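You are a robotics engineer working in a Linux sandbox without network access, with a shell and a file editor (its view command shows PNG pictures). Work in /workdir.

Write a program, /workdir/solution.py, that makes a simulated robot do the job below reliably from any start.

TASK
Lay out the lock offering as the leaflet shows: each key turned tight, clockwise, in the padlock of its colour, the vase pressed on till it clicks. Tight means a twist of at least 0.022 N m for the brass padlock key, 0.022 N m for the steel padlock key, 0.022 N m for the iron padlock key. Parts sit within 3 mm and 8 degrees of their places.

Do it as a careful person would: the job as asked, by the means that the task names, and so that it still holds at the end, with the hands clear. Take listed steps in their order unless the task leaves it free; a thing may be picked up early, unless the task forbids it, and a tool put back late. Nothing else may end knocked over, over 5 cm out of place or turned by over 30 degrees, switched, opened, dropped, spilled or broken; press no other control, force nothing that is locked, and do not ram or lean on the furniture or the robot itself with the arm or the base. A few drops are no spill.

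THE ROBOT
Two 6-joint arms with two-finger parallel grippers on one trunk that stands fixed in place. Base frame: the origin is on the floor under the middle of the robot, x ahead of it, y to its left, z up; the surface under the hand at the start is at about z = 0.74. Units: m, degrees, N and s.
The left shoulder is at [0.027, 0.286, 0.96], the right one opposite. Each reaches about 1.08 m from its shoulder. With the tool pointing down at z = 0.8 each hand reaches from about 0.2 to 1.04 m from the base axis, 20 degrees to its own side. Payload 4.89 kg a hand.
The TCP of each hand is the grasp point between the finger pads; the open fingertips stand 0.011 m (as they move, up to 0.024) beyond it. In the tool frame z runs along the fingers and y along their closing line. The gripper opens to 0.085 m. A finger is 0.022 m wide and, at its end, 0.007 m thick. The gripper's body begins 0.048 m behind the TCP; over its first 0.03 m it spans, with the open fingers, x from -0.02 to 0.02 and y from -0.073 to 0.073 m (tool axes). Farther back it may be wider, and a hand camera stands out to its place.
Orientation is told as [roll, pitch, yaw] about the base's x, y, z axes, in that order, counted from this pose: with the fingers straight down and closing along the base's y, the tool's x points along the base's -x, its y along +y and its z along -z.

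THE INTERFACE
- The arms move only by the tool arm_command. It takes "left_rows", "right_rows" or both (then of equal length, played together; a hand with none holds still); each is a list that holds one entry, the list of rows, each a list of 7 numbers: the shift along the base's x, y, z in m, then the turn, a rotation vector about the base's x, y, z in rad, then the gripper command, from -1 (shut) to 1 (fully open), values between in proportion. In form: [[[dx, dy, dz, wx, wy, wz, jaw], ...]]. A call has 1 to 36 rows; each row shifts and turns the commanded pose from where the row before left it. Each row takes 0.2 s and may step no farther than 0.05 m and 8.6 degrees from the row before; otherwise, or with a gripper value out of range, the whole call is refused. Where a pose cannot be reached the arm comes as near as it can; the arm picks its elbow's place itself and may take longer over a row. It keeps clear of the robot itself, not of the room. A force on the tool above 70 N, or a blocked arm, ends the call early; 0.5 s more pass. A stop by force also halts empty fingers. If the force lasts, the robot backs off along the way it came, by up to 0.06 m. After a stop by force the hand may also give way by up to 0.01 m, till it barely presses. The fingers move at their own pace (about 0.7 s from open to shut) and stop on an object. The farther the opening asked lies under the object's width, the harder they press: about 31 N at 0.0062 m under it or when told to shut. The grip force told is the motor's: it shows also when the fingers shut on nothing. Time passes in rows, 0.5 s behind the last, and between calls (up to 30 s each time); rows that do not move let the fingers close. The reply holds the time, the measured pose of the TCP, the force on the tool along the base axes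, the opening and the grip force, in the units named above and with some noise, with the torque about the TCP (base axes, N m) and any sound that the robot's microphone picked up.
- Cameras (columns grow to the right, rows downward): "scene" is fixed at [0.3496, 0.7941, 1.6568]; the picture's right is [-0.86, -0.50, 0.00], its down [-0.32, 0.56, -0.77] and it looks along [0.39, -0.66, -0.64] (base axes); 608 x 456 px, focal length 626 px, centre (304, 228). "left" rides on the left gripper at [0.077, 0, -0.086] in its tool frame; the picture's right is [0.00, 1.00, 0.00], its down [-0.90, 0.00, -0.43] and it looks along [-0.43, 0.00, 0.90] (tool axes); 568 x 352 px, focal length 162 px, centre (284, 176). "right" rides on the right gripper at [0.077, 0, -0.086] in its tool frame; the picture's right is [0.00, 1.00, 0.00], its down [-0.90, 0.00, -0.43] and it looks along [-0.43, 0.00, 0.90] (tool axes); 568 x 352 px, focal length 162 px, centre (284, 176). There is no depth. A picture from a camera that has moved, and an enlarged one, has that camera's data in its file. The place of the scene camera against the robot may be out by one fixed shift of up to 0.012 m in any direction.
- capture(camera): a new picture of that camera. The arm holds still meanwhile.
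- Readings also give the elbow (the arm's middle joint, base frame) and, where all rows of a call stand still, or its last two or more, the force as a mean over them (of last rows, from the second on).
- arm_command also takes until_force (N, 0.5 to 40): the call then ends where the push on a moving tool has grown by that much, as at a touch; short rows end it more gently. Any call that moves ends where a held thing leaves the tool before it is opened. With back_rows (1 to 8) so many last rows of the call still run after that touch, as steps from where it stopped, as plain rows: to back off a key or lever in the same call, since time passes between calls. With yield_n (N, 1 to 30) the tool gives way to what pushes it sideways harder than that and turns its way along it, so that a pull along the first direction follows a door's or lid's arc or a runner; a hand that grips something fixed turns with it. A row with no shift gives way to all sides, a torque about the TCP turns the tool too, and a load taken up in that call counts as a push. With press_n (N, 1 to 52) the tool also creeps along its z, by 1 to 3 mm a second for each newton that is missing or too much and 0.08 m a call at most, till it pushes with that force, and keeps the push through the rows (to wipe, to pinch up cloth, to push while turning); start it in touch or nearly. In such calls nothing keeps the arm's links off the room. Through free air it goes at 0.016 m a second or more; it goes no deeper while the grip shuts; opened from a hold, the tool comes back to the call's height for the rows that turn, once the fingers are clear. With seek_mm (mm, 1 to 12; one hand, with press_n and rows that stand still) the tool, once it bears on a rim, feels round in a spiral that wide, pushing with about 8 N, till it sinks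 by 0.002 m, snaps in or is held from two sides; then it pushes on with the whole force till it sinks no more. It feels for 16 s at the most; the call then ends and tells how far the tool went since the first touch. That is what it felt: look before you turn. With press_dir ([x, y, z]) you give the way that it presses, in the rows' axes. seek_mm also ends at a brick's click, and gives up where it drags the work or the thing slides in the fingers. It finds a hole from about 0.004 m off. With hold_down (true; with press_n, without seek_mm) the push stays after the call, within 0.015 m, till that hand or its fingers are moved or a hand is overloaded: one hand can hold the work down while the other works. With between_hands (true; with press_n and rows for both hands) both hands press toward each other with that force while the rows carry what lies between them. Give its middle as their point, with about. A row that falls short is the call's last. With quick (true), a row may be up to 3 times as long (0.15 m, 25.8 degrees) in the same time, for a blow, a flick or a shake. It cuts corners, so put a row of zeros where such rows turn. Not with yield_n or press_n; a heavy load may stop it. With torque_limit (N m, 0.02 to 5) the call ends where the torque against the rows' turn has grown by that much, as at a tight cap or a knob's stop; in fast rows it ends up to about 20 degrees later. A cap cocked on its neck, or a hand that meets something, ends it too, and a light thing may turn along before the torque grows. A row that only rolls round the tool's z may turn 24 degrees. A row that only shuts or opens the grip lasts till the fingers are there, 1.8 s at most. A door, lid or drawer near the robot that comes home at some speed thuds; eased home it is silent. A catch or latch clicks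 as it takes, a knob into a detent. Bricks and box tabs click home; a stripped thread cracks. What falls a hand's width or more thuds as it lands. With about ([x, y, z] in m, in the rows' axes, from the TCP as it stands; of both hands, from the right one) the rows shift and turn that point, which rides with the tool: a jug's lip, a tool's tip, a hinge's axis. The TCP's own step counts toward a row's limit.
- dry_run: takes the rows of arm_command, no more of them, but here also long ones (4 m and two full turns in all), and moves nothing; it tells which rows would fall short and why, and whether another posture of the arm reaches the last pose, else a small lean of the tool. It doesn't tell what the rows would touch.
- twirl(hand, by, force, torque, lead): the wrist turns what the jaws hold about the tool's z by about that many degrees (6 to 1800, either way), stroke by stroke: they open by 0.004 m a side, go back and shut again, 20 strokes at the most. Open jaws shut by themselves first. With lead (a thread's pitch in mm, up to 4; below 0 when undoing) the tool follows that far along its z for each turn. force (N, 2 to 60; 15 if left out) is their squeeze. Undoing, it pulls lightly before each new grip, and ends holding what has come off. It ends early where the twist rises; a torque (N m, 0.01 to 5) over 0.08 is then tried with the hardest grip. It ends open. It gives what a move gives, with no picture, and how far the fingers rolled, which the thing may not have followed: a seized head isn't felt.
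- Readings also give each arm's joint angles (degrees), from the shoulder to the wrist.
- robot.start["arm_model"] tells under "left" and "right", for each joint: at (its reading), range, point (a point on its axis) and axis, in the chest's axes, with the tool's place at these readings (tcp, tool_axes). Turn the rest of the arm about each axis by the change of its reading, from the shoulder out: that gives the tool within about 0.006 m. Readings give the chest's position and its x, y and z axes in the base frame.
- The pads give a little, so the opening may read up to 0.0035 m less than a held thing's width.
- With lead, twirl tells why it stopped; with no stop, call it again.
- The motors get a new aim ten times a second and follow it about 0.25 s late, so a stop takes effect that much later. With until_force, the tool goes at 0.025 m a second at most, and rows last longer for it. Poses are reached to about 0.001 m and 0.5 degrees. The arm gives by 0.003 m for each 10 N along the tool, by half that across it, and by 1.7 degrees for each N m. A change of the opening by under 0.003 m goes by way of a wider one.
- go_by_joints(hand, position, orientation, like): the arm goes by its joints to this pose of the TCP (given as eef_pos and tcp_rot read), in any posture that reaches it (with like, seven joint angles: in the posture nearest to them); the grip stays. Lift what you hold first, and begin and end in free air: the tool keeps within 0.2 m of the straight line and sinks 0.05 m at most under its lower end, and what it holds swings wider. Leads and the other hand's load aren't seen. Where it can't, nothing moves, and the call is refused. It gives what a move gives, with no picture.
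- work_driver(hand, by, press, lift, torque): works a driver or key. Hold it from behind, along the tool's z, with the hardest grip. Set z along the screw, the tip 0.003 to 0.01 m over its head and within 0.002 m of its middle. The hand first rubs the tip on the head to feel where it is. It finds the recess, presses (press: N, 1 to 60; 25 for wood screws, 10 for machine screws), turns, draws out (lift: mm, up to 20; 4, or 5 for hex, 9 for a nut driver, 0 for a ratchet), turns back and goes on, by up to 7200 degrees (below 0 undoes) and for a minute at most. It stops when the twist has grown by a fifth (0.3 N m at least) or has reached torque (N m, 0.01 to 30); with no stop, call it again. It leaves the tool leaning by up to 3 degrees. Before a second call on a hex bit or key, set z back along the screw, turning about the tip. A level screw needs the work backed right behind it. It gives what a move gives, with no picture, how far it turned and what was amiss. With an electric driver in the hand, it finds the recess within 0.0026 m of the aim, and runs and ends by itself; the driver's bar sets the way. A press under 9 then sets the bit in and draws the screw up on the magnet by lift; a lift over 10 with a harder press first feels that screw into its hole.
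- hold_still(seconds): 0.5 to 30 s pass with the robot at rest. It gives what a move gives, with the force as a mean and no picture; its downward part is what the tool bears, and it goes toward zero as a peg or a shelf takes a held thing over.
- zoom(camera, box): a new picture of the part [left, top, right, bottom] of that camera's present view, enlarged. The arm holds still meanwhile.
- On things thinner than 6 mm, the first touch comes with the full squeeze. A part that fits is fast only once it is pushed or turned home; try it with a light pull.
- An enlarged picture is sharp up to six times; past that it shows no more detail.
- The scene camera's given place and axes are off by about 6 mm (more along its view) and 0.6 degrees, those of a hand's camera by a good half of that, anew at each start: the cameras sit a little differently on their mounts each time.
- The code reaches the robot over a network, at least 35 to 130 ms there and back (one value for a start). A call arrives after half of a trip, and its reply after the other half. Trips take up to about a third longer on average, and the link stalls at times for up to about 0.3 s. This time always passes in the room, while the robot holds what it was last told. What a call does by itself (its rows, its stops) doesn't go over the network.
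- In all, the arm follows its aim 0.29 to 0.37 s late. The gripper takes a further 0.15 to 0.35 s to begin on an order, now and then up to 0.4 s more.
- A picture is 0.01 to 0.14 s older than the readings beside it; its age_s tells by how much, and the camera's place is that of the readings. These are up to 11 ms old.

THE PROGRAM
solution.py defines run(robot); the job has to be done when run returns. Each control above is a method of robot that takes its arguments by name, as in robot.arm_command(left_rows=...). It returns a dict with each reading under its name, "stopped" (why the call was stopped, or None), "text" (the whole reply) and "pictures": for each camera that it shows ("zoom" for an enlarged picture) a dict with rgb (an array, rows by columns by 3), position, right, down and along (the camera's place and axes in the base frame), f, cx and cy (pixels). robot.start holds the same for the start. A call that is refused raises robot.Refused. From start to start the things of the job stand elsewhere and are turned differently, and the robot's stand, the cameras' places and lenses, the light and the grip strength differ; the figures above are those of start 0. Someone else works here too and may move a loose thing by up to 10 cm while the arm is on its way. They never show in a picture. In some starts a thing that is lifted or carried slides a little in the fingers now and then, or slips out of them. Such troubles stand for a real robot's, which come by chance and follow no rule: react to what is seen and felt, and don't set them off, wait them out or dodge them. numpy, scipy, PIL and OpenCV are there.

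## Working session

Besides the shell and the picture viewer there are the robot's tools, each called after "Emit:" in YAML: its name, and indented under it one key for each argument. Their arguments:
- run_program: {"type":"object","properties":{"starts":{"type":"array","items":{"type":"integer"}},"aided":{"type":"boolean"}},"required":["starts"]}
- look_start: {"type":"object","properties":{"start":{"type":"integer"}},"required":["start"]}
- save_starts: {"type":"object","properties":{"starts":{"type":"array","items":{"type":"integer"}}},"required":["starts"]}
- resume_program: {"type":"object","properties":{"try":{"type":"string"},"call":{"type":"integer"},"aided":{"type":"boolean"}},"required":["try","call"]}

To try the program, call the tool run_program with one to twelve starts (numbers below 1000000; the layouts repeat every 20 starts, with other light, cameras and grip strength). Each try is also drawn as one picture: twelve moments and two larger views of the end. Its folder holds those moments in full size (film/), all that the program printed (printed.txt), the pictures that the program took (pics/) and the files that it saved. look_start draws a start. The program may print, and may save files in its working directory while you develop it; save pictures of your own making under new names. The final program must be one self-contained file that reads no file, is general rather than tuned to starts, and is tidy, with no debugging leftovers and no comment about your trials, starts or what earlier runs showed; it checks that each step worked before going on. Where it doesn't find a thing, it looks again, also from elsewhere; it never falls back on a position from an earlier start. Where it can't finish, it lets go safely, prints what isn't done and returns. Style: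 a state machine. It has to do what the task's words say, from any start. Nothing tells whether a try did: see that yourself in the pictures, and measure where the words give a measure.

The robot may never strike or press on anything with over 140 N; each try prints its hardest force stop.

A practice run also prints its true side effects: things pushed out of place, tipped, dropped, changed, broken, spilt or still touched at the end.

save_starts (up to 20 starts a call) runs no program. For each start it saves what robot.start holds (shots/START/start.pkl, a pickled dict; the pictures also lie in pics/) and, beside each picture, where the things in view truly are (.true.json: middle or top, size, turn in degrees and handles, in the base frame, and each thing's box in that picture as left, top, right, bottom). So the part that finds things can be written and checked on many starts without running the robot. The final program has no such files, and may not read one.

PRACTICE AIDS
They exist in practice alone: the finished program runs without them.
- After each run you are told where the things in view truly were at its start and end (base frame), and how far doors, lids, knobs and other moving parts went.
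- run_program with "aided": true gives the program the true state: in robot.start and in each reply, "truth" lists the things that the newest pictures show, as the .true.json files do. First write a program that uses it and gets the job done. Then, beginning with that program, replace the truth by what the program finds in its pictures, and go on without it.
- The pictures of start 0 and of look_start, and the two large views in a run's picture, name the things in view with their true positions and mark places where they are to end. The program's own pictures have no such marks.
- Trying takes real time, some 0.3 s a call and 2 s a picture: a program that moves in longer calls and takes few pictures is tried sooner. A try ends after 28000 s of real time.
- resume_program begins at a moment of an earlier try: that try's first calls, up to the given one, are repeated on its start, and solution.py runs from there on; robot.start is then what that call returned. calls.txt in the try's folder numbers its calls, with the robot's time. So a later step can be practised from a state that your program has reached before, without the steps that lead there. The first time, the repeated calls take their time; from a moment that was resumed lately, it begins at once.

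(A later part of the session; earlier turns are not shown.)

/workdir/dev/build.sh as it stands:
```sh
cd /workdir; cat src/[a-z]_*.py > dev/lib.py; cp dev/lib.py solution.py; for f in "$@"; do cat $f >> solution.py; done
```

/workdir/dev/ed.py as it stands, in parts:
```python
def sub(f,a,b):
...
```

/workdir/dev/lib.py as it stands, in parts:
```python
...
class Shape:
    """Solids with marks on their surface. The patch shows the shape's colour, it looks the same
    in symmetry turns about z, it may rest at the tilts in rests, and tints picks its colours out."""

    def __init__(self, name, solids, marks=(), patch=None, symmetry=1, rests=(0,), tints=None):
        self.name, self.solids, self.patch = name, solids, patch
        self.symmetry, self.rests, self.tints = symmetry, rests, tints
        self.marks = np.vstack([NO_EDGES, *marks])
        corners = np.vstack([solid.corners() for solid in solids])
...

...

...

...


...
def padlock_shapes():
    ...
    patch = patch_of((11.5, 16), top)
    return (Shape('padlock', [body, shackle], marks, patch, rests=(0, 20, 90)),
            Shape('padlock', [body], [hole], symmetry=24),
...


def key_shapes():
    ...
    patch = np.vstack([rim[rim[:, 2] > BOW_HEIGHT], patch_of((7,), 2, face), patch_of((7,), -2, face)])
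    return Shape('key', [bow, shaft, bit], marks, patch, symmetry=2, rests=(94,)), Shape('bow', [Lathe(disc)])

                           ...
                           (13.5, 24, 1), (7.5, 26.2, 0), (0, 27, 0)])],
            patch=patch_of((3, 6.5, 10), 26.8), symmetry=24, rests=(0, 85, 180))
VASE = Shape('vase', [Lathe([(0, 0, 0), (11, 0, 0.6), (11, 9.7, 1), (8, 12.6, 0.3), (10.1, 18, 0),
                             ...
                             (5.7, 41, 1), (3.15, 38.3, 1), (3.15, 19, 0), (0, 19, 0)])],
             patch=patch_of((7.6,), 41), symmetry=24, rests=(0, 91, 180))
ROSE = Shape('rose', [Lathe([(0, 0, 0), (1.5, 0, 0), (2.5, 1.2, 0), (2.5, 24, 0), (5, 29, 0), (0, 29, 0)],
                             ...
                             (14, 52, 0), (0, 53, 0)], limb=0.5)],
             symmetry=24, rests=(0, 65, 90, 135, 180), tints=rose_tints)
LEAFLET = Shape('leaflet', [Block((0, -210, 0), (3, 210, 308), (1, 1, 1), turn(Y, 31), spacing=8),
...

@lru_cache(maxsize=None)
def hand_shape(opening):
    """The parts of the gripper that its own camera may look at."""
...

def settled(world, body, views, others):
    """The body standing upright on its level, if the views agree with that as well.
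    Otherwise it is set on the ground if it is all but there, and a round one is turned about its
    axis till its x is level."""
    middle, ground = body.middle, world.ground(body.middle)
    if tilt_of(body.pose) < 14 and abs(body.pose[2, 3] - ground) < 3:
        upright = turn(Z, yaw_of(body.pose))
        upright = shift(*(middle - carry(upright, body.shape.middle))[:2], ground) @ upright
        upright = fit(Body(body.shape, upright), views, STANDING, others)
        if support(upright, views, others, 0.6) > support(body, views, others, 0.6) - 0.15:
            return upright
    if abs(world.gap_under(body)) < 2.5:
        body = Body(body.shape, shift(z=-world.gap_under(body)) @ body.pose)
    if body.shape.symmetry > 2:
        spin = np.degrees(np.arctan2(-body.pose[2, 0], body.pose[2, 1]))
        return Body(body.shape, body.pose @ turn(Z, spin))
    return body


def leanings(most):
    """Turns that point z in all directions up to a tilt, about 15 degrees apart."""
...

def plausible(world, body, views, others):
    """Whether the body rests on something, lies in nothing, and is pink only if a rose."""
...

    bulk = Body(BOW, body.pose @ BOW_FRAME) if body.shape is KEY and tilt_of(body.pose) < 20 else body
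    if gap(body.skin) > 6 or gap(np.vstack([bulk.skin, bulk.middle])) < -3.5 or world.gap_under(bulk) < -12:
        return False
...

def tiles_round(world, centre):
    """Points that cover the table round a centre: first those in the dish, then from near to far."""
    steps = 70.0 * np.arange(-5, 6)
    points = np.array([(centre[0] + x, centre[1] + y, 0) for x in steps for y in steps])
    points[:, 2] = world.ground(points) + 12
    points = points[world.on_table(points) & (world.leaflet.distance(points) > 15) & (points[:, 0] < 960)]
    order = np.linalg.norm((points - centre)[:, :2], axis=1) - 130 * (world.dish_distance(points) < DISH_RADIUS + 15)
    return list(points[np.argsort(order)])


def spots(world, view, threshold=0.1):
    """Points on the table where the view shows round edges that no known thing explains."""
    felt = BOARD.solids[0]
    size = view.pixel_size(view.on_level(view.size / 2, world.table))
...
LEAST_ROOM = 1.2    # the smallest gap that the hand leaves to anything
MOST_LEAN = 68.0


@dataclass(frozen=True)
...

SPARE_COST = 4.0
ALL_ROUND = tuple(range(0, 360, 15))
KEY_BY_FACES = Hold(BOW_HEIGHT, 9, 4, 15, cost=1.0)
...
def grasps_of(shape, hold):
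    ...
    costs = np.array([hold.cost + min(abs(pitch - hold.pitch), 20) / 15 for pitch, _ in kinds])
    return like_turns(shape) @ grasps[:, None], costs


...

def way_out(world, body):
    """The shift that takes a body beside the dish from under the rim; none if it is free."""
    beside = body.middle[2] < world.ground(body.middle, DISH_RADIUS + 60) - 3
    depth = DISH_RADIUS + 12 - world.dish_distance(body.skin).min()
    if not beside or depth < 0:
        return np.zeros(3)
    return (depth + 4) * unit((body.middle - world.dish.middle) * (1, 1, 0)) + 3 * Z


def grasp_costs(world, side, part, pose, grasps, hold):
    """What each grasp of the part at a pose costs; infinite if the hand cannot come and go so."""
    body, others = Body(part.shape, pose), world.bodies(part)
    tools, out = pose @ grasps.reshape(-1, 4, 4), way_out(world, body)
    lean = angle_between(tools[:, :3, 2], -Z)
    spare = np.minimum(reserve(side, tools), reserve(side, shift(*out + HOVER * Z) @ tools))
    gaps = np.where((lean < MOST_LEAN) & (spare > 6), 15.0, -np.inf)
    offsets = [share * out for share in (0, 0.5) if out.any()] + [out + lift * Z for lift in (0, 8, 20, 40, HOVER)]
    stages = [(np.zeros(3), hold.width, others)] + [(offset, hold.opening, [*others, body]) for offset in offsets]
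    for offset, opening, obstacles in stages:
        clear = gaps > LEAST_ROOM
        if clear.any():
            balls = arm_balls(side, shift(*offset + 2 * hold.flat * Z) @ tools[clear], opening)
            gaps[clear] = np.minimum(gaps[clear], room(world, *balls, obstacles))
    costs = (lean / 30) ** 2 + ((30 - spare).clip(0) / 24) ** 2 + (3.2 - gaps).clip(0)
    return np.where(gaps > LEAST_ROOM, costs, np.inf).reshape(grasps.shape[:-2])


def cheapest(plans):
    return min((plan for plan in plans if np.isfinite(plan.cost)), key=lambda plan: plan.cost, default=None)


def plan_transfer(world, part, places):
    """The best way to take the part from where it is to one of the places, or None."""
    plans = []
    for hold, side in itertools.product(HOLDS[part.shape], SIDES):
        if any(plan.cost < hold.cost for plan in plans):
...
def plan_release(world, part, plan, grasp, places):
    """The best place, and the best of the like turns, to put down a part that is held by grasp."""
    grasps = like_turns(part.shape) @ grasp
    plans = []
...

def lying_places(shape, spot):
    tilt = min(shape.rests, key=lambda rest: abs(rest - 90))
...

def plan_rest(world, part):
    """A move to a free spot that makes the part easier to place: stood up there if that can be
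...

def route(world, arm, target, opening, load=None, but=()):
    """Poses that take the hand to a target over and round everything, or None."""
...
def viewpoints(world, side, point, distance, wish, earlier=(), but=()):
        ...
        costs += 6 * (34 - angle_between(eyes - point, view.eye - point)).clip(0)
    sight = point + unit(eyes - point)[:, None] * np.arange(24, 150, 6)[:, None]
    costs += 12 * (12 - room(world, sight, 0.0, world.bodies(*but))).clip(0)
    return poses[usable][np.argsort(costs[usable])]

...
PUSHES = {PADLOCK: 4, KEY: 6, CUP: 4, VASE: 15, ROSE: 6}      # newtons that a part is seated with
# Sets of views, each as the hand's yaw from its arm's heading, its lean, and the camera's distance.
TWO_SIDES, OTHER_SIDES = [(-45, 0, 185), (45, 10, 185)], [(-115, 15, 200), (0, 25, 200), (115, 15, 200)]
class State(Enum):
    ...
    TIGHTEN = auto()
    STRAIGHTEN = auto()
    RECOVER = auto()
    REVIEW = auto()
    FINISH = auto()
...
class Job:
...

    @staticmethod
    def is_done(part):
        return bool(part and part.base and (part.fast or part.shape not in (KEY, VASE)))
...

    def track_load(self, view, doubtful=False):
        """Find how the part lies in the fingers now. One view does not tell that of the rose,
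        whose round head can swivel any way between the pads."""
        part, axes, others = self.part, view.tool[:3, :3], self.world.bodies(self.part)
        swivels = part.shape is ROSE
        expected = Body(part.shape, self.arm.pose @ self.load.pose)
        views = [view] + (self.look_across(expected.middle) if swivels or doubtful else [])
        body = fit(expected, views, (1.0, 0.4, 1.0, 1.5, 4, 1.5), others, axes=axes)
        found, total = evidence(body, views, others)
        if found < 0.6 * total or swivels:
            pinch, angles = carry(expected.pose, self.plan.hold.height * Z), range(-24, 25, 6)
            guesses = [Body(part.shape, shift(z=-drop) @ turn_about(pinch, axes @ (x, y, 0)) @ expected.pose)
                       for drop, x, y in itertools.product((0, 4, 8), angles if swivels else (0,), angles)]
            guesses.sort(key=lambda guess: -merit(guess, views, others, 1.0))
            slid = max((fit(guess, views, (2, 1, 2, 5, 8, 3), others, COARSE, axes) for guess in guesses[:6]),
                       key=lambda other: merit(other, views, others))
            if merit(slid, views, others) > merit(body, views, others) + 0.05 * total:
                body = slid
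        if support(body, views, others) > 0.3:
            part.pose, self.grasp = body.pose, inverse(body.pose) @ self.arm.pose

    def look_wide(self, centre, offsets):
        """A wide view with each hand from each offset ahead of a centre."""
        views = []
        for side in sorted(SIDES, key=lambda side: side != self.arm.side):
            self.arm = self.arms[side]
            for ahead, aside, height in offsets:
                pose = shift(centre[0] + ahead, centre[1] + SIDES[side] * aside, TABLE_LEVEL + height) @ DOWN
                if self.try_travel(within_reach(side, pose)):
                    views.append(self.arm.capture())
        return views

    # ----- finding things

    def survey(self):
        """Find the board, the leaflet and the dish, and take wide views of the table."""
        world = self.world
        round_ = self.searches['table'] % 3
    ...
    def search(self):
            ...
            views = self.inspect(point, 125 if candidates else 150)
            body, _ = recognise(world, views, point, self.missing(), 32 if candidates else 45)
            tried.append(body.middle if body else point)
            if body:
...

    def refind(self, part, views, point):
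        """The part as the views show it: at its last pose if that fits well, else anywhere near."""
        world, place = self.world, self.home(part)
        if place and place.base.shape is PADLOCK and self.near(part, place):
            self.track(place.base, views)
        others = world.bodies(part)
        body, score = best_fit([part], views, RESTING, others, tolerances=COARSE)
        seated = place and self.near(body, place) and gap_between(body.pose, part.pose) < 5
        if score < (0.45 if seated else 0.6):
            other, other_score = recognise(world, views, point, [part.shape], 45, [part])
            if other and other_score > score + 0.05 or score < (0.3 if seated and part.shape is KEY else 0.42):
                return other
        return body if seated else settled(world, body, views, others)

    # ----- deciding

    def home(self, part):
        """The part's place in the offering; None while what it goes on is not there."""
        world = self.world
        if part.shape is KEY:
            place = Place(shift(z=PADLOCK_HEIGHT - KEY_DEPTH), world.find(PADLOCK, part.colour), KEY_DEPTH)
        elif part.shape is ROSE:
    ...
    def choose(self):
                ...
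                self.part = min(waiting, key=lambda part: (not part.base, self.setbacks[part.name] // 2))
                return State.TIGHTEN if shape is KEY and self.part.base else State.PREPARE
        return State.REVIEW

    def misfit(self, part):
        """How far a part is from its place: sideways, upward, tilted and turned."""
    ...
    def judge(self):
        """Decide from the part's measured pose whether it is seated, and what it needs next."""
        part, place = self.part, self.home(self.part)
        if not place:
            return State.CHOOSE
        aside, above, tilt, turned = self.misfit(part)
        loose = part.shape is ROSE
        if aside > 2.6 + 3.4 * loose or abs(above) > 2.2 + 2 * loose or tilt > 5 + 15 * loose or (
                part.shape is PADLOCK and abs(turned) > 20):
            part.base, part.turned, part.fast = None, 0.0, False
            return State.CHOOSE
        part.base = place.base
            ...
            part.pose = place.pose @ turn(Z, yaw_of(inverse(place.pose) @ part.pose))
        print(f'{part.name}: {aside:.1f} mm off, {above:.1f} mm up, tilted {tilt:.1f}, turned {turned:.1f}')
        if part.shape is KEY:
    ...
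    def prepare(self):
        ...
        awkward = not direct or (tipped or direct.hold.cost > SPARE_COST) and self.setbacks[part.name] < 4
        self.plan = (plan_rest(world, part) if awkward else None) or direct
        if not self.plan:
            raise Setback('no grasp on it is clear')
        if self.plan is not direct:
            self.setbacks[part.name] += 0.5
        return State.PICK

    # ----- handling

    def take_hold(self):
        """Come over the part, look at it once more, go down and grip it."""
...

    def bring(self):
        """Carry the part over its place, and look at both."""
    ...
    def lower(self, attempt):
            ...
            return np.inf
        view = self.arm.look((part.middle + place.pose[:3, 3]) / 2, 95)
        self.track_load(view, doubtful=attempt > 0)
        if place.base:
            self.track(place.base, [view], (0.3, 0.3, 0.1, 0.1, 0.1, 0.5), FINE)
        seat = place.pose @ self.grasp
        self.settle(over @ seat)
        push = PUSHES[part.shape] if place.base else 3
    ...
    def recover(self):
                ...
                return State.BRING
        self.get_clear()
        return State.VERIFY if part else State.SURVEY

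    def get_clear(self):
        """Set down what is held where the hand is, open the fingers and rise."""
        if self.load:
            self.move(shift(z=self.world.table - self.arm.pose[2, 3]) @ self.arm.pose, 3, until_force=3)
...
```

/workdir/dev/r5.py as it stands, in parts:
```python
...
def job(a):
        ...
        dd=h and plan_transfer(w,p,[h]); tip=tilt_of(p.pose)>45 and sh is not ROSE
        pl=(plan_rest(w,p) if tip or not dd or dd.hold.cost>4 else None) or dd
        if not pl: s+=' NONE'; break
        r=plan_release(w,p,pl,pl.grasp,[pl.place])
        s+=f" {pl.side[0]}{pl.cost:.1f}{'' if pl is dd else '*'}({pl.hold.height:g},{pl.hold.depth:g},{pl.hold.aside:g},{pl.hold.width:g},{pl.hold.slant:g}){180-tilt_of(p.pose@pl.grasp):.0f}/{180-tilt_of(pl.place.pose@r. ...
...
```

View /workdir/v/m.png

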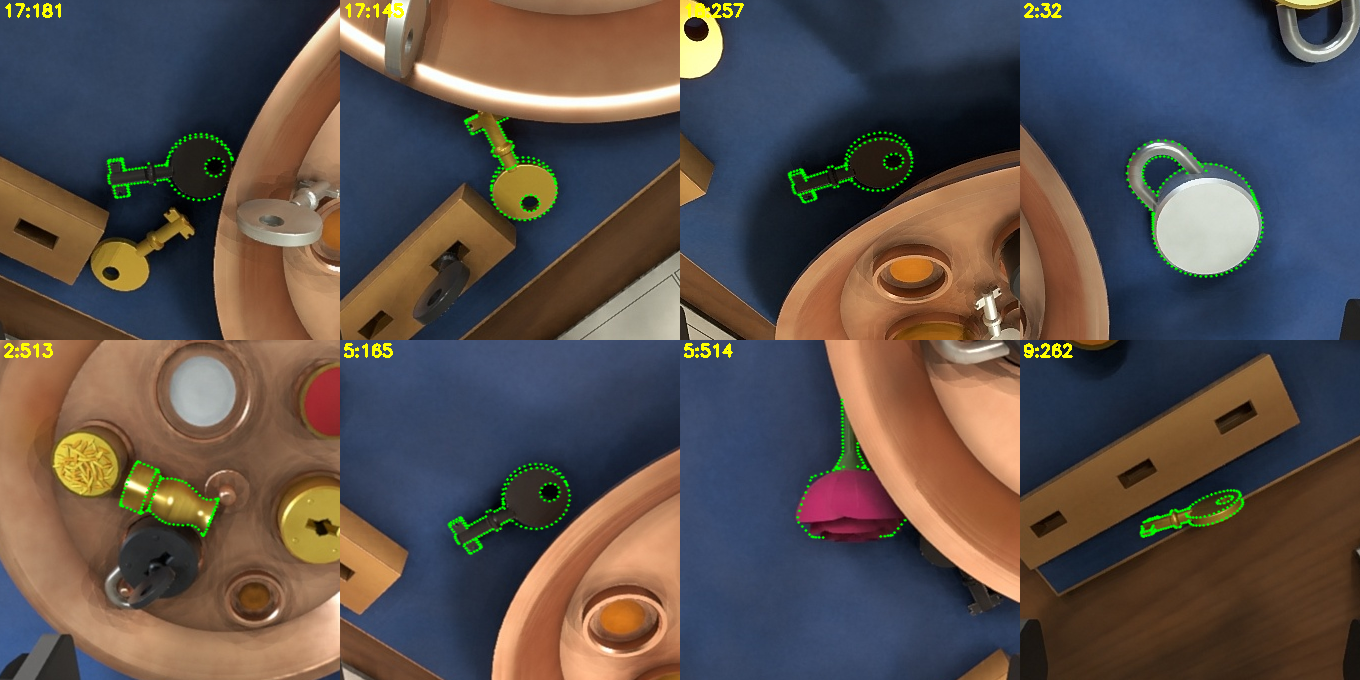

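```bash
cd /workdir/dev && python3 - <<'E'
from ed import *
# ---- shapes: one lying pose
sub('src/a_geom.py','''    in symmetry turns about z, it may rest at the tilts in rests, and tints picks its colours out."""

    def __init__(self, name, solids, marks=(), patch=None, symmetry=1, rests=(0,), tints=None):
        self.name, self.solids, self.patch = name, solids, patch
        self.symmetry, self.rests, self.tints = symmetry, rests, tints
''','''    in symmetry turns about z, lying turns it onto its side, and tints picks its colours out."""

    def __init__(self, name, solids, marks=(), patch=None, symmetry=1, lying=IDENTITY, tints=None):
        self.name, self.solids, self.patch = name, solids, patch
        self.symmetry, self.lying, self.tints = symmetry, lying, tints
        self.like_turns = np.array([turn(Z, 360 * k / symmetry) for k in range(symmetry)])
''')
sub('src/b_shapes.py','rests=(0, 20, 90))','lying=turn(Y, -90))')
sub('src/b_shapes.py',"    return Shape('key', [bow, shaft, bit], marks, patch, symmetry=2, rests=(94,)), Shape('bow', [Lathe(disc)])",
"    return (Shape('key', [bow, shaft, bit], marks, patch, symmetry=2, lying=turn(X, 94)),\n            Shape('bow', [Lathe(disc)]))")
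sub('src/b_shapes.py','rests=(0, 85, 180))','lying=turn(X, 85))')
sub('src/b_shapes.py','rests=(0, 91, 180))','lying=turn(X, 92))')
sub('src/b_shapes.py','rests=(0, 65, 90, 135, 180),','lying=turn(X, 66),')
cut('src/e_world.py','@lru_cache(maxsize=None)\ndef resting_turns','def leanings(','''def settled(world, body, views, others):
    """The body standing or lying on a level, if the views agree with that as well;
    otherwise it is set on the ground if it is all but there."""
    shape, pose = body.shape, body.pose
    if shape.symmetry > 2 and tilt_of(pose) > 14:
        pose = pose @ turn(Z, np.degrees(np.arctan2(-pose[2, 0], pose[2, 1])))
    ups = np.vstack([Z, shape.lying[2, :3] @ shape.like_turns[:, :3, :3]]) @ pose[:3, :3].T
    up = ups[np.argmax(ups[:, 2])]
    level = Body(shape, turn_about(body.middle, unit(np.cross(up, Z)), angle_between(up, Z)) @ pose)
    if angle_between(up, Z) < 14 and abs(world.gap_under(level)) < 3:
        level = fit(Body(shape, shift(z=-world.gap_under(level)) @ level.pose), views, STANDING, others)
        if support(level, views, others, 0.6) > support(body, views, others, 0.6) - 0.12:
            return level
    gap = world.gap_under(body)
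    return Body(shape, shift(z=-gap if abs(gap) < 2.5 else 0) @ pose)


''')
sub('src/e_world.py',"    bulk = Body(BOW, body.pose @ BOW_FRAME) if body.shape is KEY and tilt_of(body.pose) < 20 else body\n","    bulk = bulk_of(body) if tilt_of(body.pose) < 20 else body\n")
sub('src/e_world.py',"def plausible(",'''def bulk_of(body):
    """Of a key the bow, else the whole body."""
    return Body(BOW, body.pose @ BOW_FRAME) if body.shape is KEY else body


def plausible(''')
cut('src/e_world.py','def tiles_round(','def spots(','''def tiles_round(world, centre):
    """Points that cover the table round a centre, also under the dish's rim: first those
    about the dish, then from near to far."""
    steps = 70.0 * np.arange(-5, 6)
    points = np.array([(centre[0] + x, centre[1] + y, 0) for x in steps for y in steps])
    points[:, 2] = world.ground(points) + 12
    points = np.vstack([points, carry(world.dish.pose, ring(DISH_RADIUS - 4, 5, 60)[:-1])])
    points = points[world.on_table(points) & (world.leaflet.distance(points) > 15) & (points[:, 0] < 960)]
    about_dish = world.dish_distance(points) < DISH_RADIUS + 15
    return list(points[np.argsort(np.linalg.norm((points - centre)[:, :2], axis=1) - 100 * about_dish)])


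''')
# ---- planning
sub('src/f_plan.py',"    return like_turns(shape) @ grasps[:, None], costs\n","    return shape.like_turns @ grasps[:, None], costs\n")
cut('src/f_plan.py','@lru_cache(maxsize=None)\ndef like_turns','def way_out(','')
sub('src/f_plan.py',"grasps = like_turns(part.shape) @ grasp","grasps = part.shape.like_turns @ grasp")
sub('src/f_plan.py',"MOST_LEAN = 68.0\n","MOST_LEAN = 68.0\nSPARE_COST = 4.0    # of a hold that is used only where no good one is clear\n")
sub('src/f_plan.py',"SPARE_COST = 4.0\nALL_ROUND","FINGERTIP = Hold(0, 0, 0, 0)\nALL_ROUND")
cut('src/f_plan.py','def lying_places(','def plan_rest(','''def resting_places(shape, spot, rest, headings=12):
    """A shape turned by rest and set on the level, its middle over a spot, in so many headings."""
    pose = shift(*-carry(rest, shape.middle)[:2], -carry(rest, shape.skin)[:, 2].min()) @ rest
    return [Place(shift(*spot) @ turn(Z, 360 * k / headings) @ pose) for k in range(headings)]


def lying_places(shape, spot):
    return resting_places(shape, spot, shape.lying)


def upright_places(world, part, spot):
    """Where the part can be left standing: at a spot on the table, or, a key, in the rack."""
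    if part.shape is not KEY:
        return resting_places(part.shape, spot, IDENTITY, 1 if part.shape.symmetry > 2 else 12)
    others = [other for other in world.parts if other is not part]
    places = [Place(slot, world.board, 14) for slot in RACK_SLOTS]
    return [place for place in places if room(world, carry(place.pose, [[20 * Z]]), 0.0, others) > 8]


''')
sub('src/f_plan.py','def route(','''def plan_drag(world, part):
    """A way to draw a part toward more room with the shut fingers' tip on top of it, or None."""
    others, skin = world.bodies(part), bulk_of(part).skin
    height = skin[:, 2].max()
    top = np.r_[skin[skin[:, 2] > height - 2.5, :2].mean(axis=0), height + 2]
    grasps = inverse(part.pose) @ np.array([
        shift(*top) @ tool_turn(yaw, lean) @ shift(-8 * np.sign(lean), 0, -fingertip(0))
        for yaw in range(0, 360, 15) for lean in (-40, -25, 0, 12, 25, 40, 55)])
    taking = {side: grasp_costs(world, side, part, part.pose, grasps, FINGERTIP) for side in SIDES}
    plans = []
    for step in ring(28, 0, 11)[:-1]:
        way = np.array([part.skin + 3 * Z + share * step for share in np.linspace(0, 1, 6)])
        gaps = room(world, way, 0.0, others)
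        free = room(world, (top + step + np.outer((25, 45), Z))[None], 22.0, others)[0]
        for side in SIDES if gaps.min() > min(1, gaps[0]) - 1 else ():
            costs = np.max([taking[side]] + [grasp_costs(world, side, part, shift(*share * step) @ part.pose,
                                                         grasps, FINGERTIP) for share in (0.5, 1)], axis=0)
            plans.append(Plan(costs.min() - free / 3, side, FINGERTIP, grasps[np.argmin(costs)],
                              Place(shift(*step) @ part.pose)))
    return cheapest(plans)


def route(''')
sub('src/f_plan.py',"""    sight = point + unit(eyes - point)[:, None] * np.arange(24, 150, 6)[:, None]
    costs += 12 * (12 - room(world, sight, 0.0, world.bodies(*but))).clip(0)
""","""    sight = point + unit(eyes - point)[:, None] * np.arange(24, 150, 4)[:, None]
    gaps = room(world, sight, 0.0, world.bodies(*but))
    costs += 12 * (12 - gaps).clip(0) + 200 * (gaps < 2)
""")
# ---- job
G='src/g_job.py'
sub(G,"    STRAIGHTEN = auto()\n","    STRAIGHTEN = auto()\n    DRAG = auto()\n")
cut(G,"    def track_load(","    def look_wide(",'''    def track_load(self, view, doubtful=False):
        """Find how the part lies in the fingers now. The idle hand looks too if it seems to have slid,
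        and always at the rose, whose round head can swivel any way between the pads."""
        part, axes, others = self.part, view.tool[:3, :3], self.world.bodies(self.part)
        swivels = part.shape is ROSE
        expected = Body(part.shape, self.arm.pose @ self.load.pose)
        views = [view]
        body = fit(expected, views, (1.0, 0.4, 1.0, 1.5, 4, 1.5), others, axes=axes)
        if swivels or doubtful or support(body, views, others) < 0.6:
            pinch, angles = carry(expected.pose, self.plan.hold.height * Z), range(-24, 25, 6)
            guesses = [Body(part.shape, shift(z=-drop) @ turn_about(pinch, axes @ (x, y, 0)) @ expected.pose)
                       for drop, x, y in itertools.product((0, 4, 8), angles if swivels else (0,), angles)]
            slid = self.best_slide(body, guesses, views, axes)
            if swivels or doubtful or slid is not body:
                views += self.look_across(expected.middle)
                body = fit(expected, views, (1.0, 0.4, 1.0, 1.5, 4, 1.5), others, axes=axes)
                body = self.best_slide(body, guesses, views, axes)
        if support(body, views, others) > 0.3:
            part.pose, self.grasp = body.pose, inverse(body.pose) @ self.arm.pose

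    def best_slide(self, body, guesses, views, axes):
        """The best fit from the guesses if it is clearly better than the body, else the body."""
        others = self.world.bodies(self.part)
        guesses = sorted(guesses, key=lambda guess: -merit(guess, views, others, 1.0))[:6]
        slid, _ = best_fit(guesses, views, (2, 1, 2, 5, 8, 3), others, tolerances=COARSE, axes=axes)
        margin = 0.05 * evidence(body, views, others)[1]
        return slid if merit(slid, views, others) > merit(body, views, others) + margin else body

    def identify(self, views, point, shapes, reach, but=()):
        """The body that the views show near a point, or None; in doubt, more views are added."""
        body, score = recognise(self.world, views, point, shapes, reach, but)
        if GLIMPSED < score < SURE:
            views += self.inspect(body.middle, 100, but, OTHER_SIDES)
            body, score = recognise(self.world, views, body.middle, shapes, 25, but)
        return body if score > SEEN else None

''')
sub(G,"            body, _ = recognise(world, views, point, self.missing(), 32 if candidates else 45)\n","            body = self.identify(views, point, self.missing(), 32 if candidates else 45)\n")
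cut(G,"    def refind(","    # ----- deciding",'''    def refind(self, part, views, point):
        """The part as the views show it: at its last pose if that fits well, else anywhere near."""
        world, place = self.world, self.home(part)
        if place and place.base.shape is PADLOCK and self.near(part, place):
            self.track(place.base, views)
        others = world.bodies(part)
        turns = (IDENTITY, turn(Z, 180)) if part.shape is PADLOCK else (IDENTITY,)
        body, score = best_fit([Body(part.shape, part.pose @ other) for other in turns],
                               views, RESTING, others, tolerances=COARSE)
        if self.is_seated(part, body.pose) and score > (0.45 if part.shape is KEY else 0.5):
            return body
        if credit(body, views, others) < SURE:
            other = self.identify(views, point, [part.shape], 45, [part])
            body = fit(body, views, RESTING, others)
            if other and merit(other, views, others) > merit(body, views, others):
                return other
            if credit(body, views, others) < (GLIMPSED if self.is_seated(part, body.pose) else SEEN):
                return other
        return body if self.is_seated(part, body.pose) else settled(world, body, views, others)

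''')
sub(G,"""                return State.TIGHTEN if shape is KEY and self.part.base else State.PREPARE
""","""                if not self.part.base and self.is_seated(self.part, self.part.pose):
                    return State.VERIFY
                return State.TIGHTEN if shape is KEY and self.part.base else State.PREPARE
""")
cut(G,"    def misfit(","    @staticmethod\n    def near",'''    def misfit(self, part, pose):
        """How far the part at a pose is from its place: sideways, upward, tilted and turned."""
        offset = inverse(self.home(part).pose) @ pose
        turned = wrap(yaw_of(offset), 360 / part.shape.symmetry) if part.shape.symmetry < 24 else 0.0
        mark = {ROSE: ROSE_HEAD * Z, KEY: BOW_HEIGHT * Z}.get(part.shape, part.shape.middle)
        miss = carry(offset, mark) - mark
        return np.linalg.norm(miss[:2]), miss[2], tilt_of(offset), turned

    def is_seated(self, part, pose):
        return bool(self.home(part)) and np.all(np.abs(self.misfit(part, pose)) < SEATED[part.shape])

''')
cut(G,"        part, place = self.part, self.home(self.part)\n        if not place:","        print(f'{part.name}: {aside",'''        part, place = self.part, self.home(self.part)
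        if not self.is_seated(part, part.pose):
            part.base, part.turned, part.fast = None, 0.0, False
            return State.CHOOSE
        aside, above, tilt, turned = self.misfit(part, part.pose)
        part.base = place.base
        if part.shape in (KEY, ROSE):
            part.pose = place.pose @ turn(Z, yaw_of(inverse(place.pose) @ part.pose))
''')
sub(G,"# Sets of views, each","""# How far a seated part may seem to be off: sideways, upward, tilted and turned.
SEATED = {PADLOCK: (2.6, 2.2, 5, 20), KEY: (6, 2.2, 20, 180), CUP: (2.6, 2.2, 5, 180),
          VASE: (2.6, 2.2, 5, 180), ROSE: (6, 4.2, 20, 180)}
# Sets of views, each""")
sub(G,"""        self.plan = (plan_rest(world, part) if awkward else None) or direct
        if not self.plan:
            raise Setback('no grasp on it is clear')
        if self.plan is not direct:
            self.setbacks[part.name] += 0.5
        return State.PICK
""","""        self.plan = (plan_rest(world, part) if awkward else None) or direct or plan_drag(world, part)
        if not self.plan:
            raise Setback('no grasp on it is clear')
        if self.plan is not direct:
            self.setbacks[part.name] += 0.5
        return State.DRAG if self.plan.hold is FINGERTIP else State.PICK
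""")
cut(G,"    def take_hold(","    def bring(",'''    def reach_for(self):
        """Come over the part, look at it once more, and go down to the planned grasp."""
        part, plan = self.part, self.plan
        planned, out = part.pose @ plan.grasp, way_out(self.world, part)
        self.arm = self.arms[plan.side]
        self.travel(shift(*out + HOVER * Z) @ planned, plan.hold.opening)
        marker = part.base if part.shape is KEY and part.base else part
        if not self.track(marker, [self.arm.look(marker.middle, 85)]) and not out.any():
            raise Setback('it is not where it was')
        tool = part.pose @ plan.grasp
        if gap_between(tool, planned) > 5:
            raise Setback('it has moved')
        part.failed_grasps.append(tool)
        for offset in [out + 30 * Z, out, 1.5 * Z] if out.any() else [30 * Z]:
            if self.move(shift(*offset) @ tool, 6, until_force=6):
                raise Setback('something is in the way')
        self.settle(shift(*offset) @ tool)
        sink = 2.5 * plan.hold.flat
        if self.move(shift(z=-sink) @ tool, 3.5, until_force=4) and (self.arm.pose - tool)[2, 3] > sink - 0.5:
            raise Setback('the fingers met something')
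        self.settle(shift(z=(self.arm.pose - tool)[2, 3] + 0.7) @ tool if sink else tool)

    def take_hold(self):
        self.reach_for()
        self.arm.grip(0)
        if not max(1.5, self.plan.hold.width - 4.2) < self.arm.width < self.plan.hold.width + 3:
            raise Setback(f'the fingers closed to {self.arm.width:.1f} mm')
        self.part.failed_grasps.pop()

    def pick(self):
        part = self.part
        self.take_hold()
        self.grasp = inverse(part.pose) @ self.arm.pose
        part.base, part.fast = None, False
        out = way_out(self.world, part)
        if out.any():
            self.move(shift(*out) @ self.arm.pose, 4)
        self.rise()
        return State.BRING

    def drag(self):
        """Draw the part out of its corner under a fingertip."""
        part, step = self.part, (self.plan.place.pose - self.part.pose)[:3, 3]
        self.reach_for()
        self.move(shift(z=-7) @ self.arm.pose, 1, until_force=3)
        way = straight_way(self.arm.side, self.arm.pose, shift(*step) @ self.arm.pose, 2)
        self.follow(way, press_n=4, press_dir=[0, 0, -1])
        self.world.move(part, shift(*step) @ part.pose)
        self.rise()
        return State.VERIFY

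''')
sub(G,"""        view = self.arm.look((part.middle + place.pose[:3, 3]) / 2, 95)
        self.track_load(view, doubtful=attempt > 0)
""","""        view = self.arm.look((part.middle + place.pose[:3, 3]) / 2, 95)
        self.track_load(view, doubtful=attempt > 0)
        if np.linalg.norm(rotation_between(part.pose, place.pose)) > 5 and not np.isfinite(
                grasp_costs(self.world, self.arm.side, part, place.pose, self.grasp[None], self.plan.hold)):
            raise Setback('it has swivelled in the fingers')
""")
sub(G,"""        self.get_clear()
        return State.VERIFY if part else State.SURVEY
""","""        self.get_clear()
        if part and 3 <= self.setbacks[part.name] < 4:
            self.doubted += [other for other in world.parts
                             if other is not part and not other.fast and gap_between(other.pose, part.pose) < 110]
        return State.VERIFY if part else State.SURVEY
""")
sub('dev/r5.py',"pl=(plan_rest(w,p) if tip or not dd or dd.hold.cost>4 else None) or dd\n","pl=(plan_rest(w,p) if tip or not dd or dd.hold.cost>4 else None) or dd or plan_drag(w,p)\n")
sub('dev/r5.py',"        r=plan_release(","        if pl.hold is FINGERTIP: s+=f' drag {pl.side[0]}{pl.cost:.1f} {180-tilt_of(p.pose@pl.grasp):.0f} {(pl.place.pose-p.pose)[:2,3].round()}'; p.pose=pl.place.pose; continue\n        r=plan_release(")
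E
grep -n "resting_turns\|like_turns(\|\.rests" ../src/*.py *.py | grep -v "^lib.py"; cd .. && sh dev/build.sh && cd dev; export OMP_NUM_THREADS=1; python3 r3.py | tail -6; time python3 r5.py | grep -v "(13,4.5,0,40,0)\|(23,12,0"
```

```text
t10.py:13:        p.pose=shift(*xy,800)@turn(Z,rng.uniform(0,360))@resting_turns(sh,tilt,1)[0]; p.pose=shift(z=-w.gap_under(p))@p.pose
ok  start9:309 iron padlock key s 0.36 err 0.8 tilt 95/95 R46 2s
ok  start9:245 iron padlock key s 0.36 err 0.5 tilt 96/94 R47 2s
70 55 [0.25 0.27 0.33 0.36 0.36 0.36 0.38 0.38 0.39 0.39 0.39 0.4  0.4  0.41
 0.42 0.42 0.43 0.44 0.44 0.45 0.45 0.46 0.47 0.47 0.47 0.5  0.54 0.54
 0.56 0.56 0.57 0.59 0.59 0.6  0.6  0.61 0.63 0.64 0.65 0.65 0.65 0.66
 0.66 0.67 0.68 0.68 0.7  0.71 0.73 0.73 0.74 0.74 0.78 0.79 0.83]
15:263  padlock key t94 R119 z12: r6.3*(3.5,1.1,0,14.4,0)4/4>94 l11.8*(34,1.5,9.5,24.6,0)49/45>0 5s
15:264 kumkum cup t85 R127 z23: l5.9*(23,7,0,29.6,0)40/45>0 2s
15:299 rice cup t85 R143 z24: l5.6*(8,4,0,27,0)3/3>85 l6.3*(23,7,0,29.6,0)33/53>0 11s
17:181  padlock key t94 R127 z12: NONE 10s
17:145  padlock key t94 R139 z12: NONE 10s
17:250  padlock key t56 R91 z42: r8.7*(34,1.5,9.5,24.6,0)48/7>0 1s
17:283 ass bud vase t92 R352 z11: r7.2*(23,4,5,21,0)47/45>0 1s
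17:329 pink rose t54 R264 z17: l2.5(42,6,0,35.6,0)39/15>0 0s
18:199  padlock key t77 R16 z36: l12.6*(34,1.4,9.5,24.6,30)62/30>0 0s
18:255  padlock key t113 R186 z20: r14.2*(34,1.5,9.5,24.6,0)60/52>0 1s
18:257  padlock key t94 R109 z12: NONE 10s
18:303 kumkum cup t179 R119 z22: l10.9*(8,4,0,27,0)53/43>85 l6.3*(23,7,0,29.6,0)33/53>0 13s
18:337 ass bud vase t107 R221 z15: r2.3*(23,4,0,21,0)10/6>92 r7.2*(23,4,-5,21,0)47/45>0 12s
18:380 ass bud vase t92 R267 z11: r7.2*(23,4,-5,21,0)47/45>0 1s
2:25 iron padlock t0 R168 z9: l1.6(14.5,4,0,40,0)0/0>0 0s
2:57  padlock key t114 R192 z20: l6.7*(34,1.5,9.5,24.6,0)9/11>94 l11.8*(34,1.5,9.5,24.6,0)49/45>0 6s
2:180  padlock key t94 R143 z12: r7.3*(3.5,1.1,-9,14.4,0)11/11>94 l11.8*(34,1.5,9.5,24.6,0)49/45>0 6s
2:231  padlock key t94 R236 z3: l6.3*(3.5,1.1,0,14.4,0)4/4>94 l11.8*(34,1.5,9.5,24.6,0)49/45>0 6s
2:470  padlock key t94 R273 z3: r6.3*(3.5,1.1,0,14.4,0)3/4>94 l11.8*(34,1.5,9.5,24.6,0)49/45>0 6s
2:491 turmeric cup t85 R148 z14: l10.2*(23,4,0,29.6,0)23/68>0 1s
2:510 turmeric cup t85 R195 z14: l8.8*(23,5,5,29.6,0)40/45>0 1s
2:513 ass bud vase t92 R27 z39: drag r-2.0 12 [-3. 28.] l7.2*(23,4,5,21,0)47/45>0 31s
5:43  padlock key t94 R224 z12: r6.4*(34,1.5,9.5,24.6,0)3/4>94 r11.8*(34,1.5,9.5,24.6,0)49/45>0 5s
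5:266  padlock key t112 R208 z20: r6.9*(3.5,1.1,0,14.4,0)7/11>94 r11.8*(34,1.5,9.5,24.6,0)49/45>0 6s
5:165  padlock key t94 R119 z12: NONE 12s
5:514 pink rose t66 R119 z22: drag r-4.2 0 [-23. -16.] r3.7(42,6,0,35.6,0)51/15>0 26s
9:309  padlock key t95 R46 z36: l10.7*(23.1,1.3,8,46.2,90)32/4>94 l11.8*(34,1.5,9.5,24.6,0)42/52>0 5s
9:262  padlock key t81 R221 z20: drag r-3.8 0 [28.  0.] l6.0*(34,9,0,4,0)36/45>0 12s
9:298 ass bud vase t92 R213 z11: r7.7*(23,4,-5,21,0)32/60>0 2s
real	2m4.481s
user	4m4.038s
sys	0m1.993s
```

```bash
cd /workdir/dev && cat > /tmp/m2.py <<'E'
import sys; sys.path.insert(0,'/workdir/dev')
from rec import *
C,O=pickle.load(open('found.pkl','rb'))
for (d,i,n,k),o in zip(C,O):
    if not o[0] and 'key' not in n: print(o[1])
    if f'{d[9:]}:{i}' in ('17:181','17:145','18:257','5:165') and o[0]:
        R=rec(d); e=R['events'][i]; w=world_of(e); p=Part(KEY,o[2]); w.parts.append(p)
        others, skin = w.bodies(p), bulk_of(p).skin
        height = skin[:, 2].max(); top = np.r_[skin[skin[:, 2] > height - 2.5, :2].mean(axis=0), height + 2]
        G=[(yaw,lean) for yaw in range(0, 360, 15) for lean in (-40, -25, 0, 12, 25, 40, 55)]
        tools=np.array([shift(*top) @ tool_turn(yaw, lean) @ shift(-8 * np.sign(lean), 0, -fingertip(0)) for yaw,lean in G])
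        print(d,i,top.round(),w.dish_distance(top).round(),way_out(w,p).round(),w.table,w.board.pose[2,3])
        for side in SIDES:
            g=np.array([room(w,*arm_balls(side,tools,0),[b]) for b in others+[p]]); r=reserve(side,tools); m=g.min(0)
            for k in np.argsort(-np.where(r>6,m,-99))[:3]: print('  ',side,G[k],r[k].round(),m[k].round(1),(others+[p])[g[:,k].argmin()].shape.name,grasp_costs(w,side,p,p.pose,inverse(p.pose)@tools[k:k+1],FINGERTIP))
E
python3 /tmp/m2.py
```

```text
023_start17 181 [831. -50. 756.] 117.0 [  9. -22.   3.] 740.0 739.722859268738
   left (285, 12) 51.0 -4.0 dish [inf]
   left (0, 12) 56.0 -4.1 dish [inf]
   left (240, -25) 9.0 -4.4 dish [inf]
   right (105, 40) 71.0 0.6 key [inf]
   right (120, 40) 32.0 0.6 key [inf]
   right (300, -40) 32.0 0.6 key [inf]
023_start17 145 [883. -56. 756.] 148.0 [  7. -10.   3.] 740.0 739.6078023356272
   left (345, 25) 63.0 1.1 dish [inf]
   left (345, 12) 13.0 1.1 board [inf]
   left (0, 25) 52.0 0.9 dish [inf]
   right (90, 0) 19.0 2.2 key [inf]
   right (270, 0) 19.0 2.2 key [inf]
   right (120, 12) 13.0 2.0 key [inf]
023_start18 257 [706. -36. 756.] 103.0 [ 11. -35.   3.] 740.0 739.3615688167171
   left (75, -40) 86.0 -4.7 dish [inf]
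   left (255, 40) 80.0 -4.7 dish [inf]
   left (225, 25) 54.0 -5.0 dish [inf]
   right (150, 55) 13.0 -4.7 dish [inf]
   right (75, -40) 28.0 -4.7 dish [inf]
   right (255, 40) 28.0 -4.7 dish [inf]
023_start5 165 [ 764. -188.  756.] 113.0 [  8. -26.   3.] 740.0 740.0217777691286
   left (75, -40) 50.0 -5.1 dish [inf]
   left (120, -40) 20.0 -5.2 dish [inf]
   left (300, 40) 80.0 -5.2 dish [inf]
   right (105, 40) 58.0 0.4 key [inf]
   right (285, -40) 108.0 0.4 key [inf]
   right (270, -40) 90.0 0.3 dish [inf]
```

```bash
cd /workdir/dev && python3 - <<'E'
from ed import *
F='src/f_plan.py'
cut(F,'def way_out(','def cheapest(','''def way_out(world, body):
    """The shift that takes a body beside the dish from under the rim; none if it is free."""
    beside = body.middle[2] < world.ground(body.middle, DISH_RADIUS + 60) - 3
    depth = DISH_RADIUS + 3 - world.dish_distance(body.skin).min()
    if not beside or depth < 0:
        return np.zeros(3)
    return (depth + 8) * unit((body.middle - world.dish.middle) * (1, 1, 0)) + 3 * Z


def way_costs(world, side, tools, out, hold, others, body=None):
    """What each tool pose costs; infinite unless the hand can come down at out from it,
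    go there open past the body, and shut."""
    lean = angle_between(tools[:, :3, 2], -Z)
    spare = np.minimum(reserve(side, tools), reserve(side, shift(*out + HOVER * Z) @ tools))
    gaps = np.where((lean < MOST_LEAN) & (spare > 6), 15.0, -np.inf)
    offsets = [share * out for share in (0, 0.33, 0.67) if out.any()]
    offsets += [out + lift * Z for lift in (0, 8, 20, 40, HOVER)]
    stages = [(offset, hold.opening, [*others, body] if body else others) for offset in offsets]
    for offset, opening, obstacles in [(np.zeros(3), hold.width, others), *stages]:
        clear = gaps > LEAST_ROOM
        if clear.any():
            balls = arm_balls(side, shift(*offset + 2 * hold.flat * Z) @ tools[clear], opening)
            gaps[clear] = np.minimum(gaps[clear], room(world, *balls, obstacles))
    costs = (lean / 30) ** 2 + ((30 - spare).clip(0) / 24) ** 2 + (3.2 - gaps).clip(0)
    return np.where(gaps > LEAST_ROOM, costs, np.inf)


def grasp_costs(world, side, part, pose, grasps, hold):
    """What each grasp of the part at a pose costs."""
    body, tools = Body(part.shape, pose), pose @ grasps.reshape(-1, 4, 4)
    costs = way_costs(world, side, tools, way_out(world, body), hold, world.bodies(part), body)
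    return costs.reshape(grasps.shape[:-2])


''')
cut(F,'def plan_drag(','def route(','''def plan_drag(world, part):
    """A way to draw a part toward more room with the shut fingers' tip on top of it, or None."""
    others, skin = world.bodies(part), bulk_of(part).skin
    top = skin[skin[:, 2] > skin[:, 2].max() - 2.5]
    tips = np.array([tool_turn(yaw, lean) @ shift(9 * np.sign(lean), 0, -fingertip(0))
                     for yaw in range(0, 360, 15) for lean in (-40, -25, 0, 12, 25, 40, 55)])
    plans = []
    for step in ring(28, 0, 11)[:-1]:
        gaps = room(world, part.skin + 3 * Z + np.linspace(0, 1, 6)[:, None, None] * step, 0.0, others)
        touch = np.r_[(0.7 * top[np.argmax(top @ step)] + 0.3 * top.mean(axis=0))[:2], top[:, 2].max() + 3]
        free = room(world, (part.middle + step + np.outer((30, 50), Z))[None], 22.0, others)[0]
        tools = shift(*touch) @ tips
        for side in SIDES if gaps.min() > min(1, gaps[0]) - 1 else ():
            costs = way_costs(world, side, tools, step, FINGERTIP, others)
            plans.append(Plan(costs.min() - free / 3, side, FINGERTIP, inverse(part.pose) @ tools[np.argmin(costs)],
                              Place(shift(*step) @ part.pose)))
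    return cheapest(plans)


''')
G='src/g_job.py'
sub(G,'''    def reach_for(self):
        """Come over the part, look at it once more, and go down to the planned grasp."""
        part, plan = self.part, self.plan
        planned, out = part.pose @ plan.grasp, way_out(self.world, part)
''','''    def reach_for(self, out):
        """Come over the part, look at it once more, and go to the planned grasp by way of out."""
        part, plan = self.part, self.plan
        planned = part.pose @ plan.grasp
''')
sub(G,"        self.reach_for()\n        self.arm.grip(0)","        self.reach_for(way_out(self.world, self.part))\n        self.arm.grip(0)")
sub(G,"        self.reach_for()\n        self.move(shift(z=-7)","        self.reach_for(step)\n        self.move(shift(z=-8)")
sub('dev/t10.py',"resting_turns(sh,tilt,1)[0]","resting_places(sh,(0,0,0),turn(X,tilt),1)[0].pose")
E
cat > /tmp/m3.py <<'E'
import sys; sys.path.insert(0,'/workdir/dev')
from lib import *
for lean in (-40,0,40):
    t=tool_turn(30, lean) @ shift(9 * np.sign(lean), 0, -fingertip(0)); b=hand_balls(0); p=carry(t,b[:,:3]); k=np.argmin(p[:,2]-b[:,3]); print(lean,p[k].round(1),b[k])
E
cd .. && sh dev/build.sh && cd dev; python3 /tmp/m3.py;  export OMP_NUM_THREADS=1; time python3 r5.py | grep  "drag\|NONE"
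```

```text
-40 [ 13.3   7.7 -12.9] [-11.          -0.          24.08027827   0.        ]
0 [9.5 5.5 0. ] [-11.          -0.          24.08027827   0.        ]
40 [-13.3  -7.7 -12.9] [11.         -0.         24.08027827  0.        ]
17:181  padlock key t94 R127 z12: drag r-3.7 12 [ -3. -28.] r6.4*(34,1.5,-9.5,24.6,0)4/4>94 r11.8*(34,1.5,9.5,24.6,0)49/45>0 17s
17:145  padlock key t94 R139 z12: drag r-1.0 12 [28.  0.] r8.9*(23.1,1.3,8,46.2,90)16/16>94 l11.8*(34,1.5,9.5,24.6,0)49/45>0 16s
18:257  padlock key t94 R109 z12: drag l0.0 12 [  9. -27.] l6.3*(3.5,1.1,0,14.4,0)3/4>94 r11.8*(34,1.5,9.5,24.6,0)49/45>0 17s
2:32 teel padlock t178 R144 z19: drag l-5.0 0 [26. 11.] l11.9*(3.5,4,0,40,0)21/68>90 l6.3*(13,4.5,0,40,0)60/30>0 44s
2:513 ass bud vase t92 R27 z39: drag l-2.0 12 [-3. 28.] l7.2*(23,4,5,21,0)47/45>0 31s
5:514 pink rose t66 R119 z22: drag r-2.2 0 [ -3. -28.] r3.2(43,12,0,35.6,0)51/15>0 25s
9:262  padlock key t81 R221 z20: drag r-5.0 0 [28.  0.] l6.0*(34,9,0,4,0)36/45>0 12s
real	2m17.296s
user	4m29.507s
sys	0m1.880s
```

```bash
cd /workdir/dev && sed -i 's/shift(9 \* np.sign(lean), 0/shift(-10 * np.sign(lean), 0/' ../src/f_plan.py && cd .. && sh dev/build.sh && cd dev;  export OMP_NUM_THREADS=1; time python3 r5.py key | grep  "drag\|NONE"; python3 t10.py key 94 16 dish | cut -c1-200
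```

```text
17:181  padlock key t94 R127 z12: drag r-3.7 12 [ -3. -28.] r6.4*(34,1.5,-9.5,24.6,0)4/4>94 r11.8*(34,1.5,9.5,24.6,0)49/45>0 18s
17:145  padlock key t94 R139 z12: drag r-2.3 12 [26. 11.] r7.2*(3.5,1.1,-9,14.4,0)4/4>94 r11.8*(34,1.5,9.5,24.6,0)49/45>0 17s
18:257  padlock key t94 R109 z12: NONE 11s
9:262  padlock key t81 R221 z20: drag r-5.0 0 [28.  0.] l6.0*(34,9,0,4,0)36/45>0 13s
key 94 [-67.  22.  22.] R71: NONE 13s
key 94 [ 52. -40.  22.] R65: r8.8*(3.5,1.1,9,14.4)12/12>94 r12.5*(34,1.5,9.5,24.6)49/45>0 r0.6(34,12,0,24.6)15/15>0 5s
key 94 [-61.   9.  22.] R62: NONE 14s
key 94 [-24.  37.  22.] R44: NONE 12s
key 94 [-55.  19.  22.] R58: r12.1*(34,1.5,9.5,24.6)49/45>0 l0.6(34,12,0,24.6)15/15>0 1s
key 94 [17. 39. 22.] R42: NONE 13s
key 94 [ 30. -29.  22.] R41: NONE 13s
key 94 [50. 21. 22.] R54: l9.3*(34,1.5,-9.5,24.6)19/19>94 l11.8*(34,1.5,9.5,24.6)49/45>0 r0.6(34,12,0,24.6)15/15>0 6s
key 94 [ 15. -67.  22.] R69: NONE 13s
key 94 [ 11. -75.  23.] R75: NONE 11s
key 94 [ 18. -28.  22.] R34: NONE 12s
key 94 [-8. 64. 22.] R64: NONE 12s
key 94 [ 16. -43.  22.] R45: NONE 12s
key 94 [-54.  43.  22.] R69: NONE 11s
key 94 [  4. -18.  22.] R18: NONE 12s
key 94 [63. 11. 22.] R64: l9.1*(34,1.4,9.5,24.6)11/11>94 l11.8*(34,1.5,9.5,24.6)49/45>0 r0.6(34,12,0,24.6)15/15>0 5s
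real	1m3.344s
user	1m55.210s
sys	0m0.370s
```

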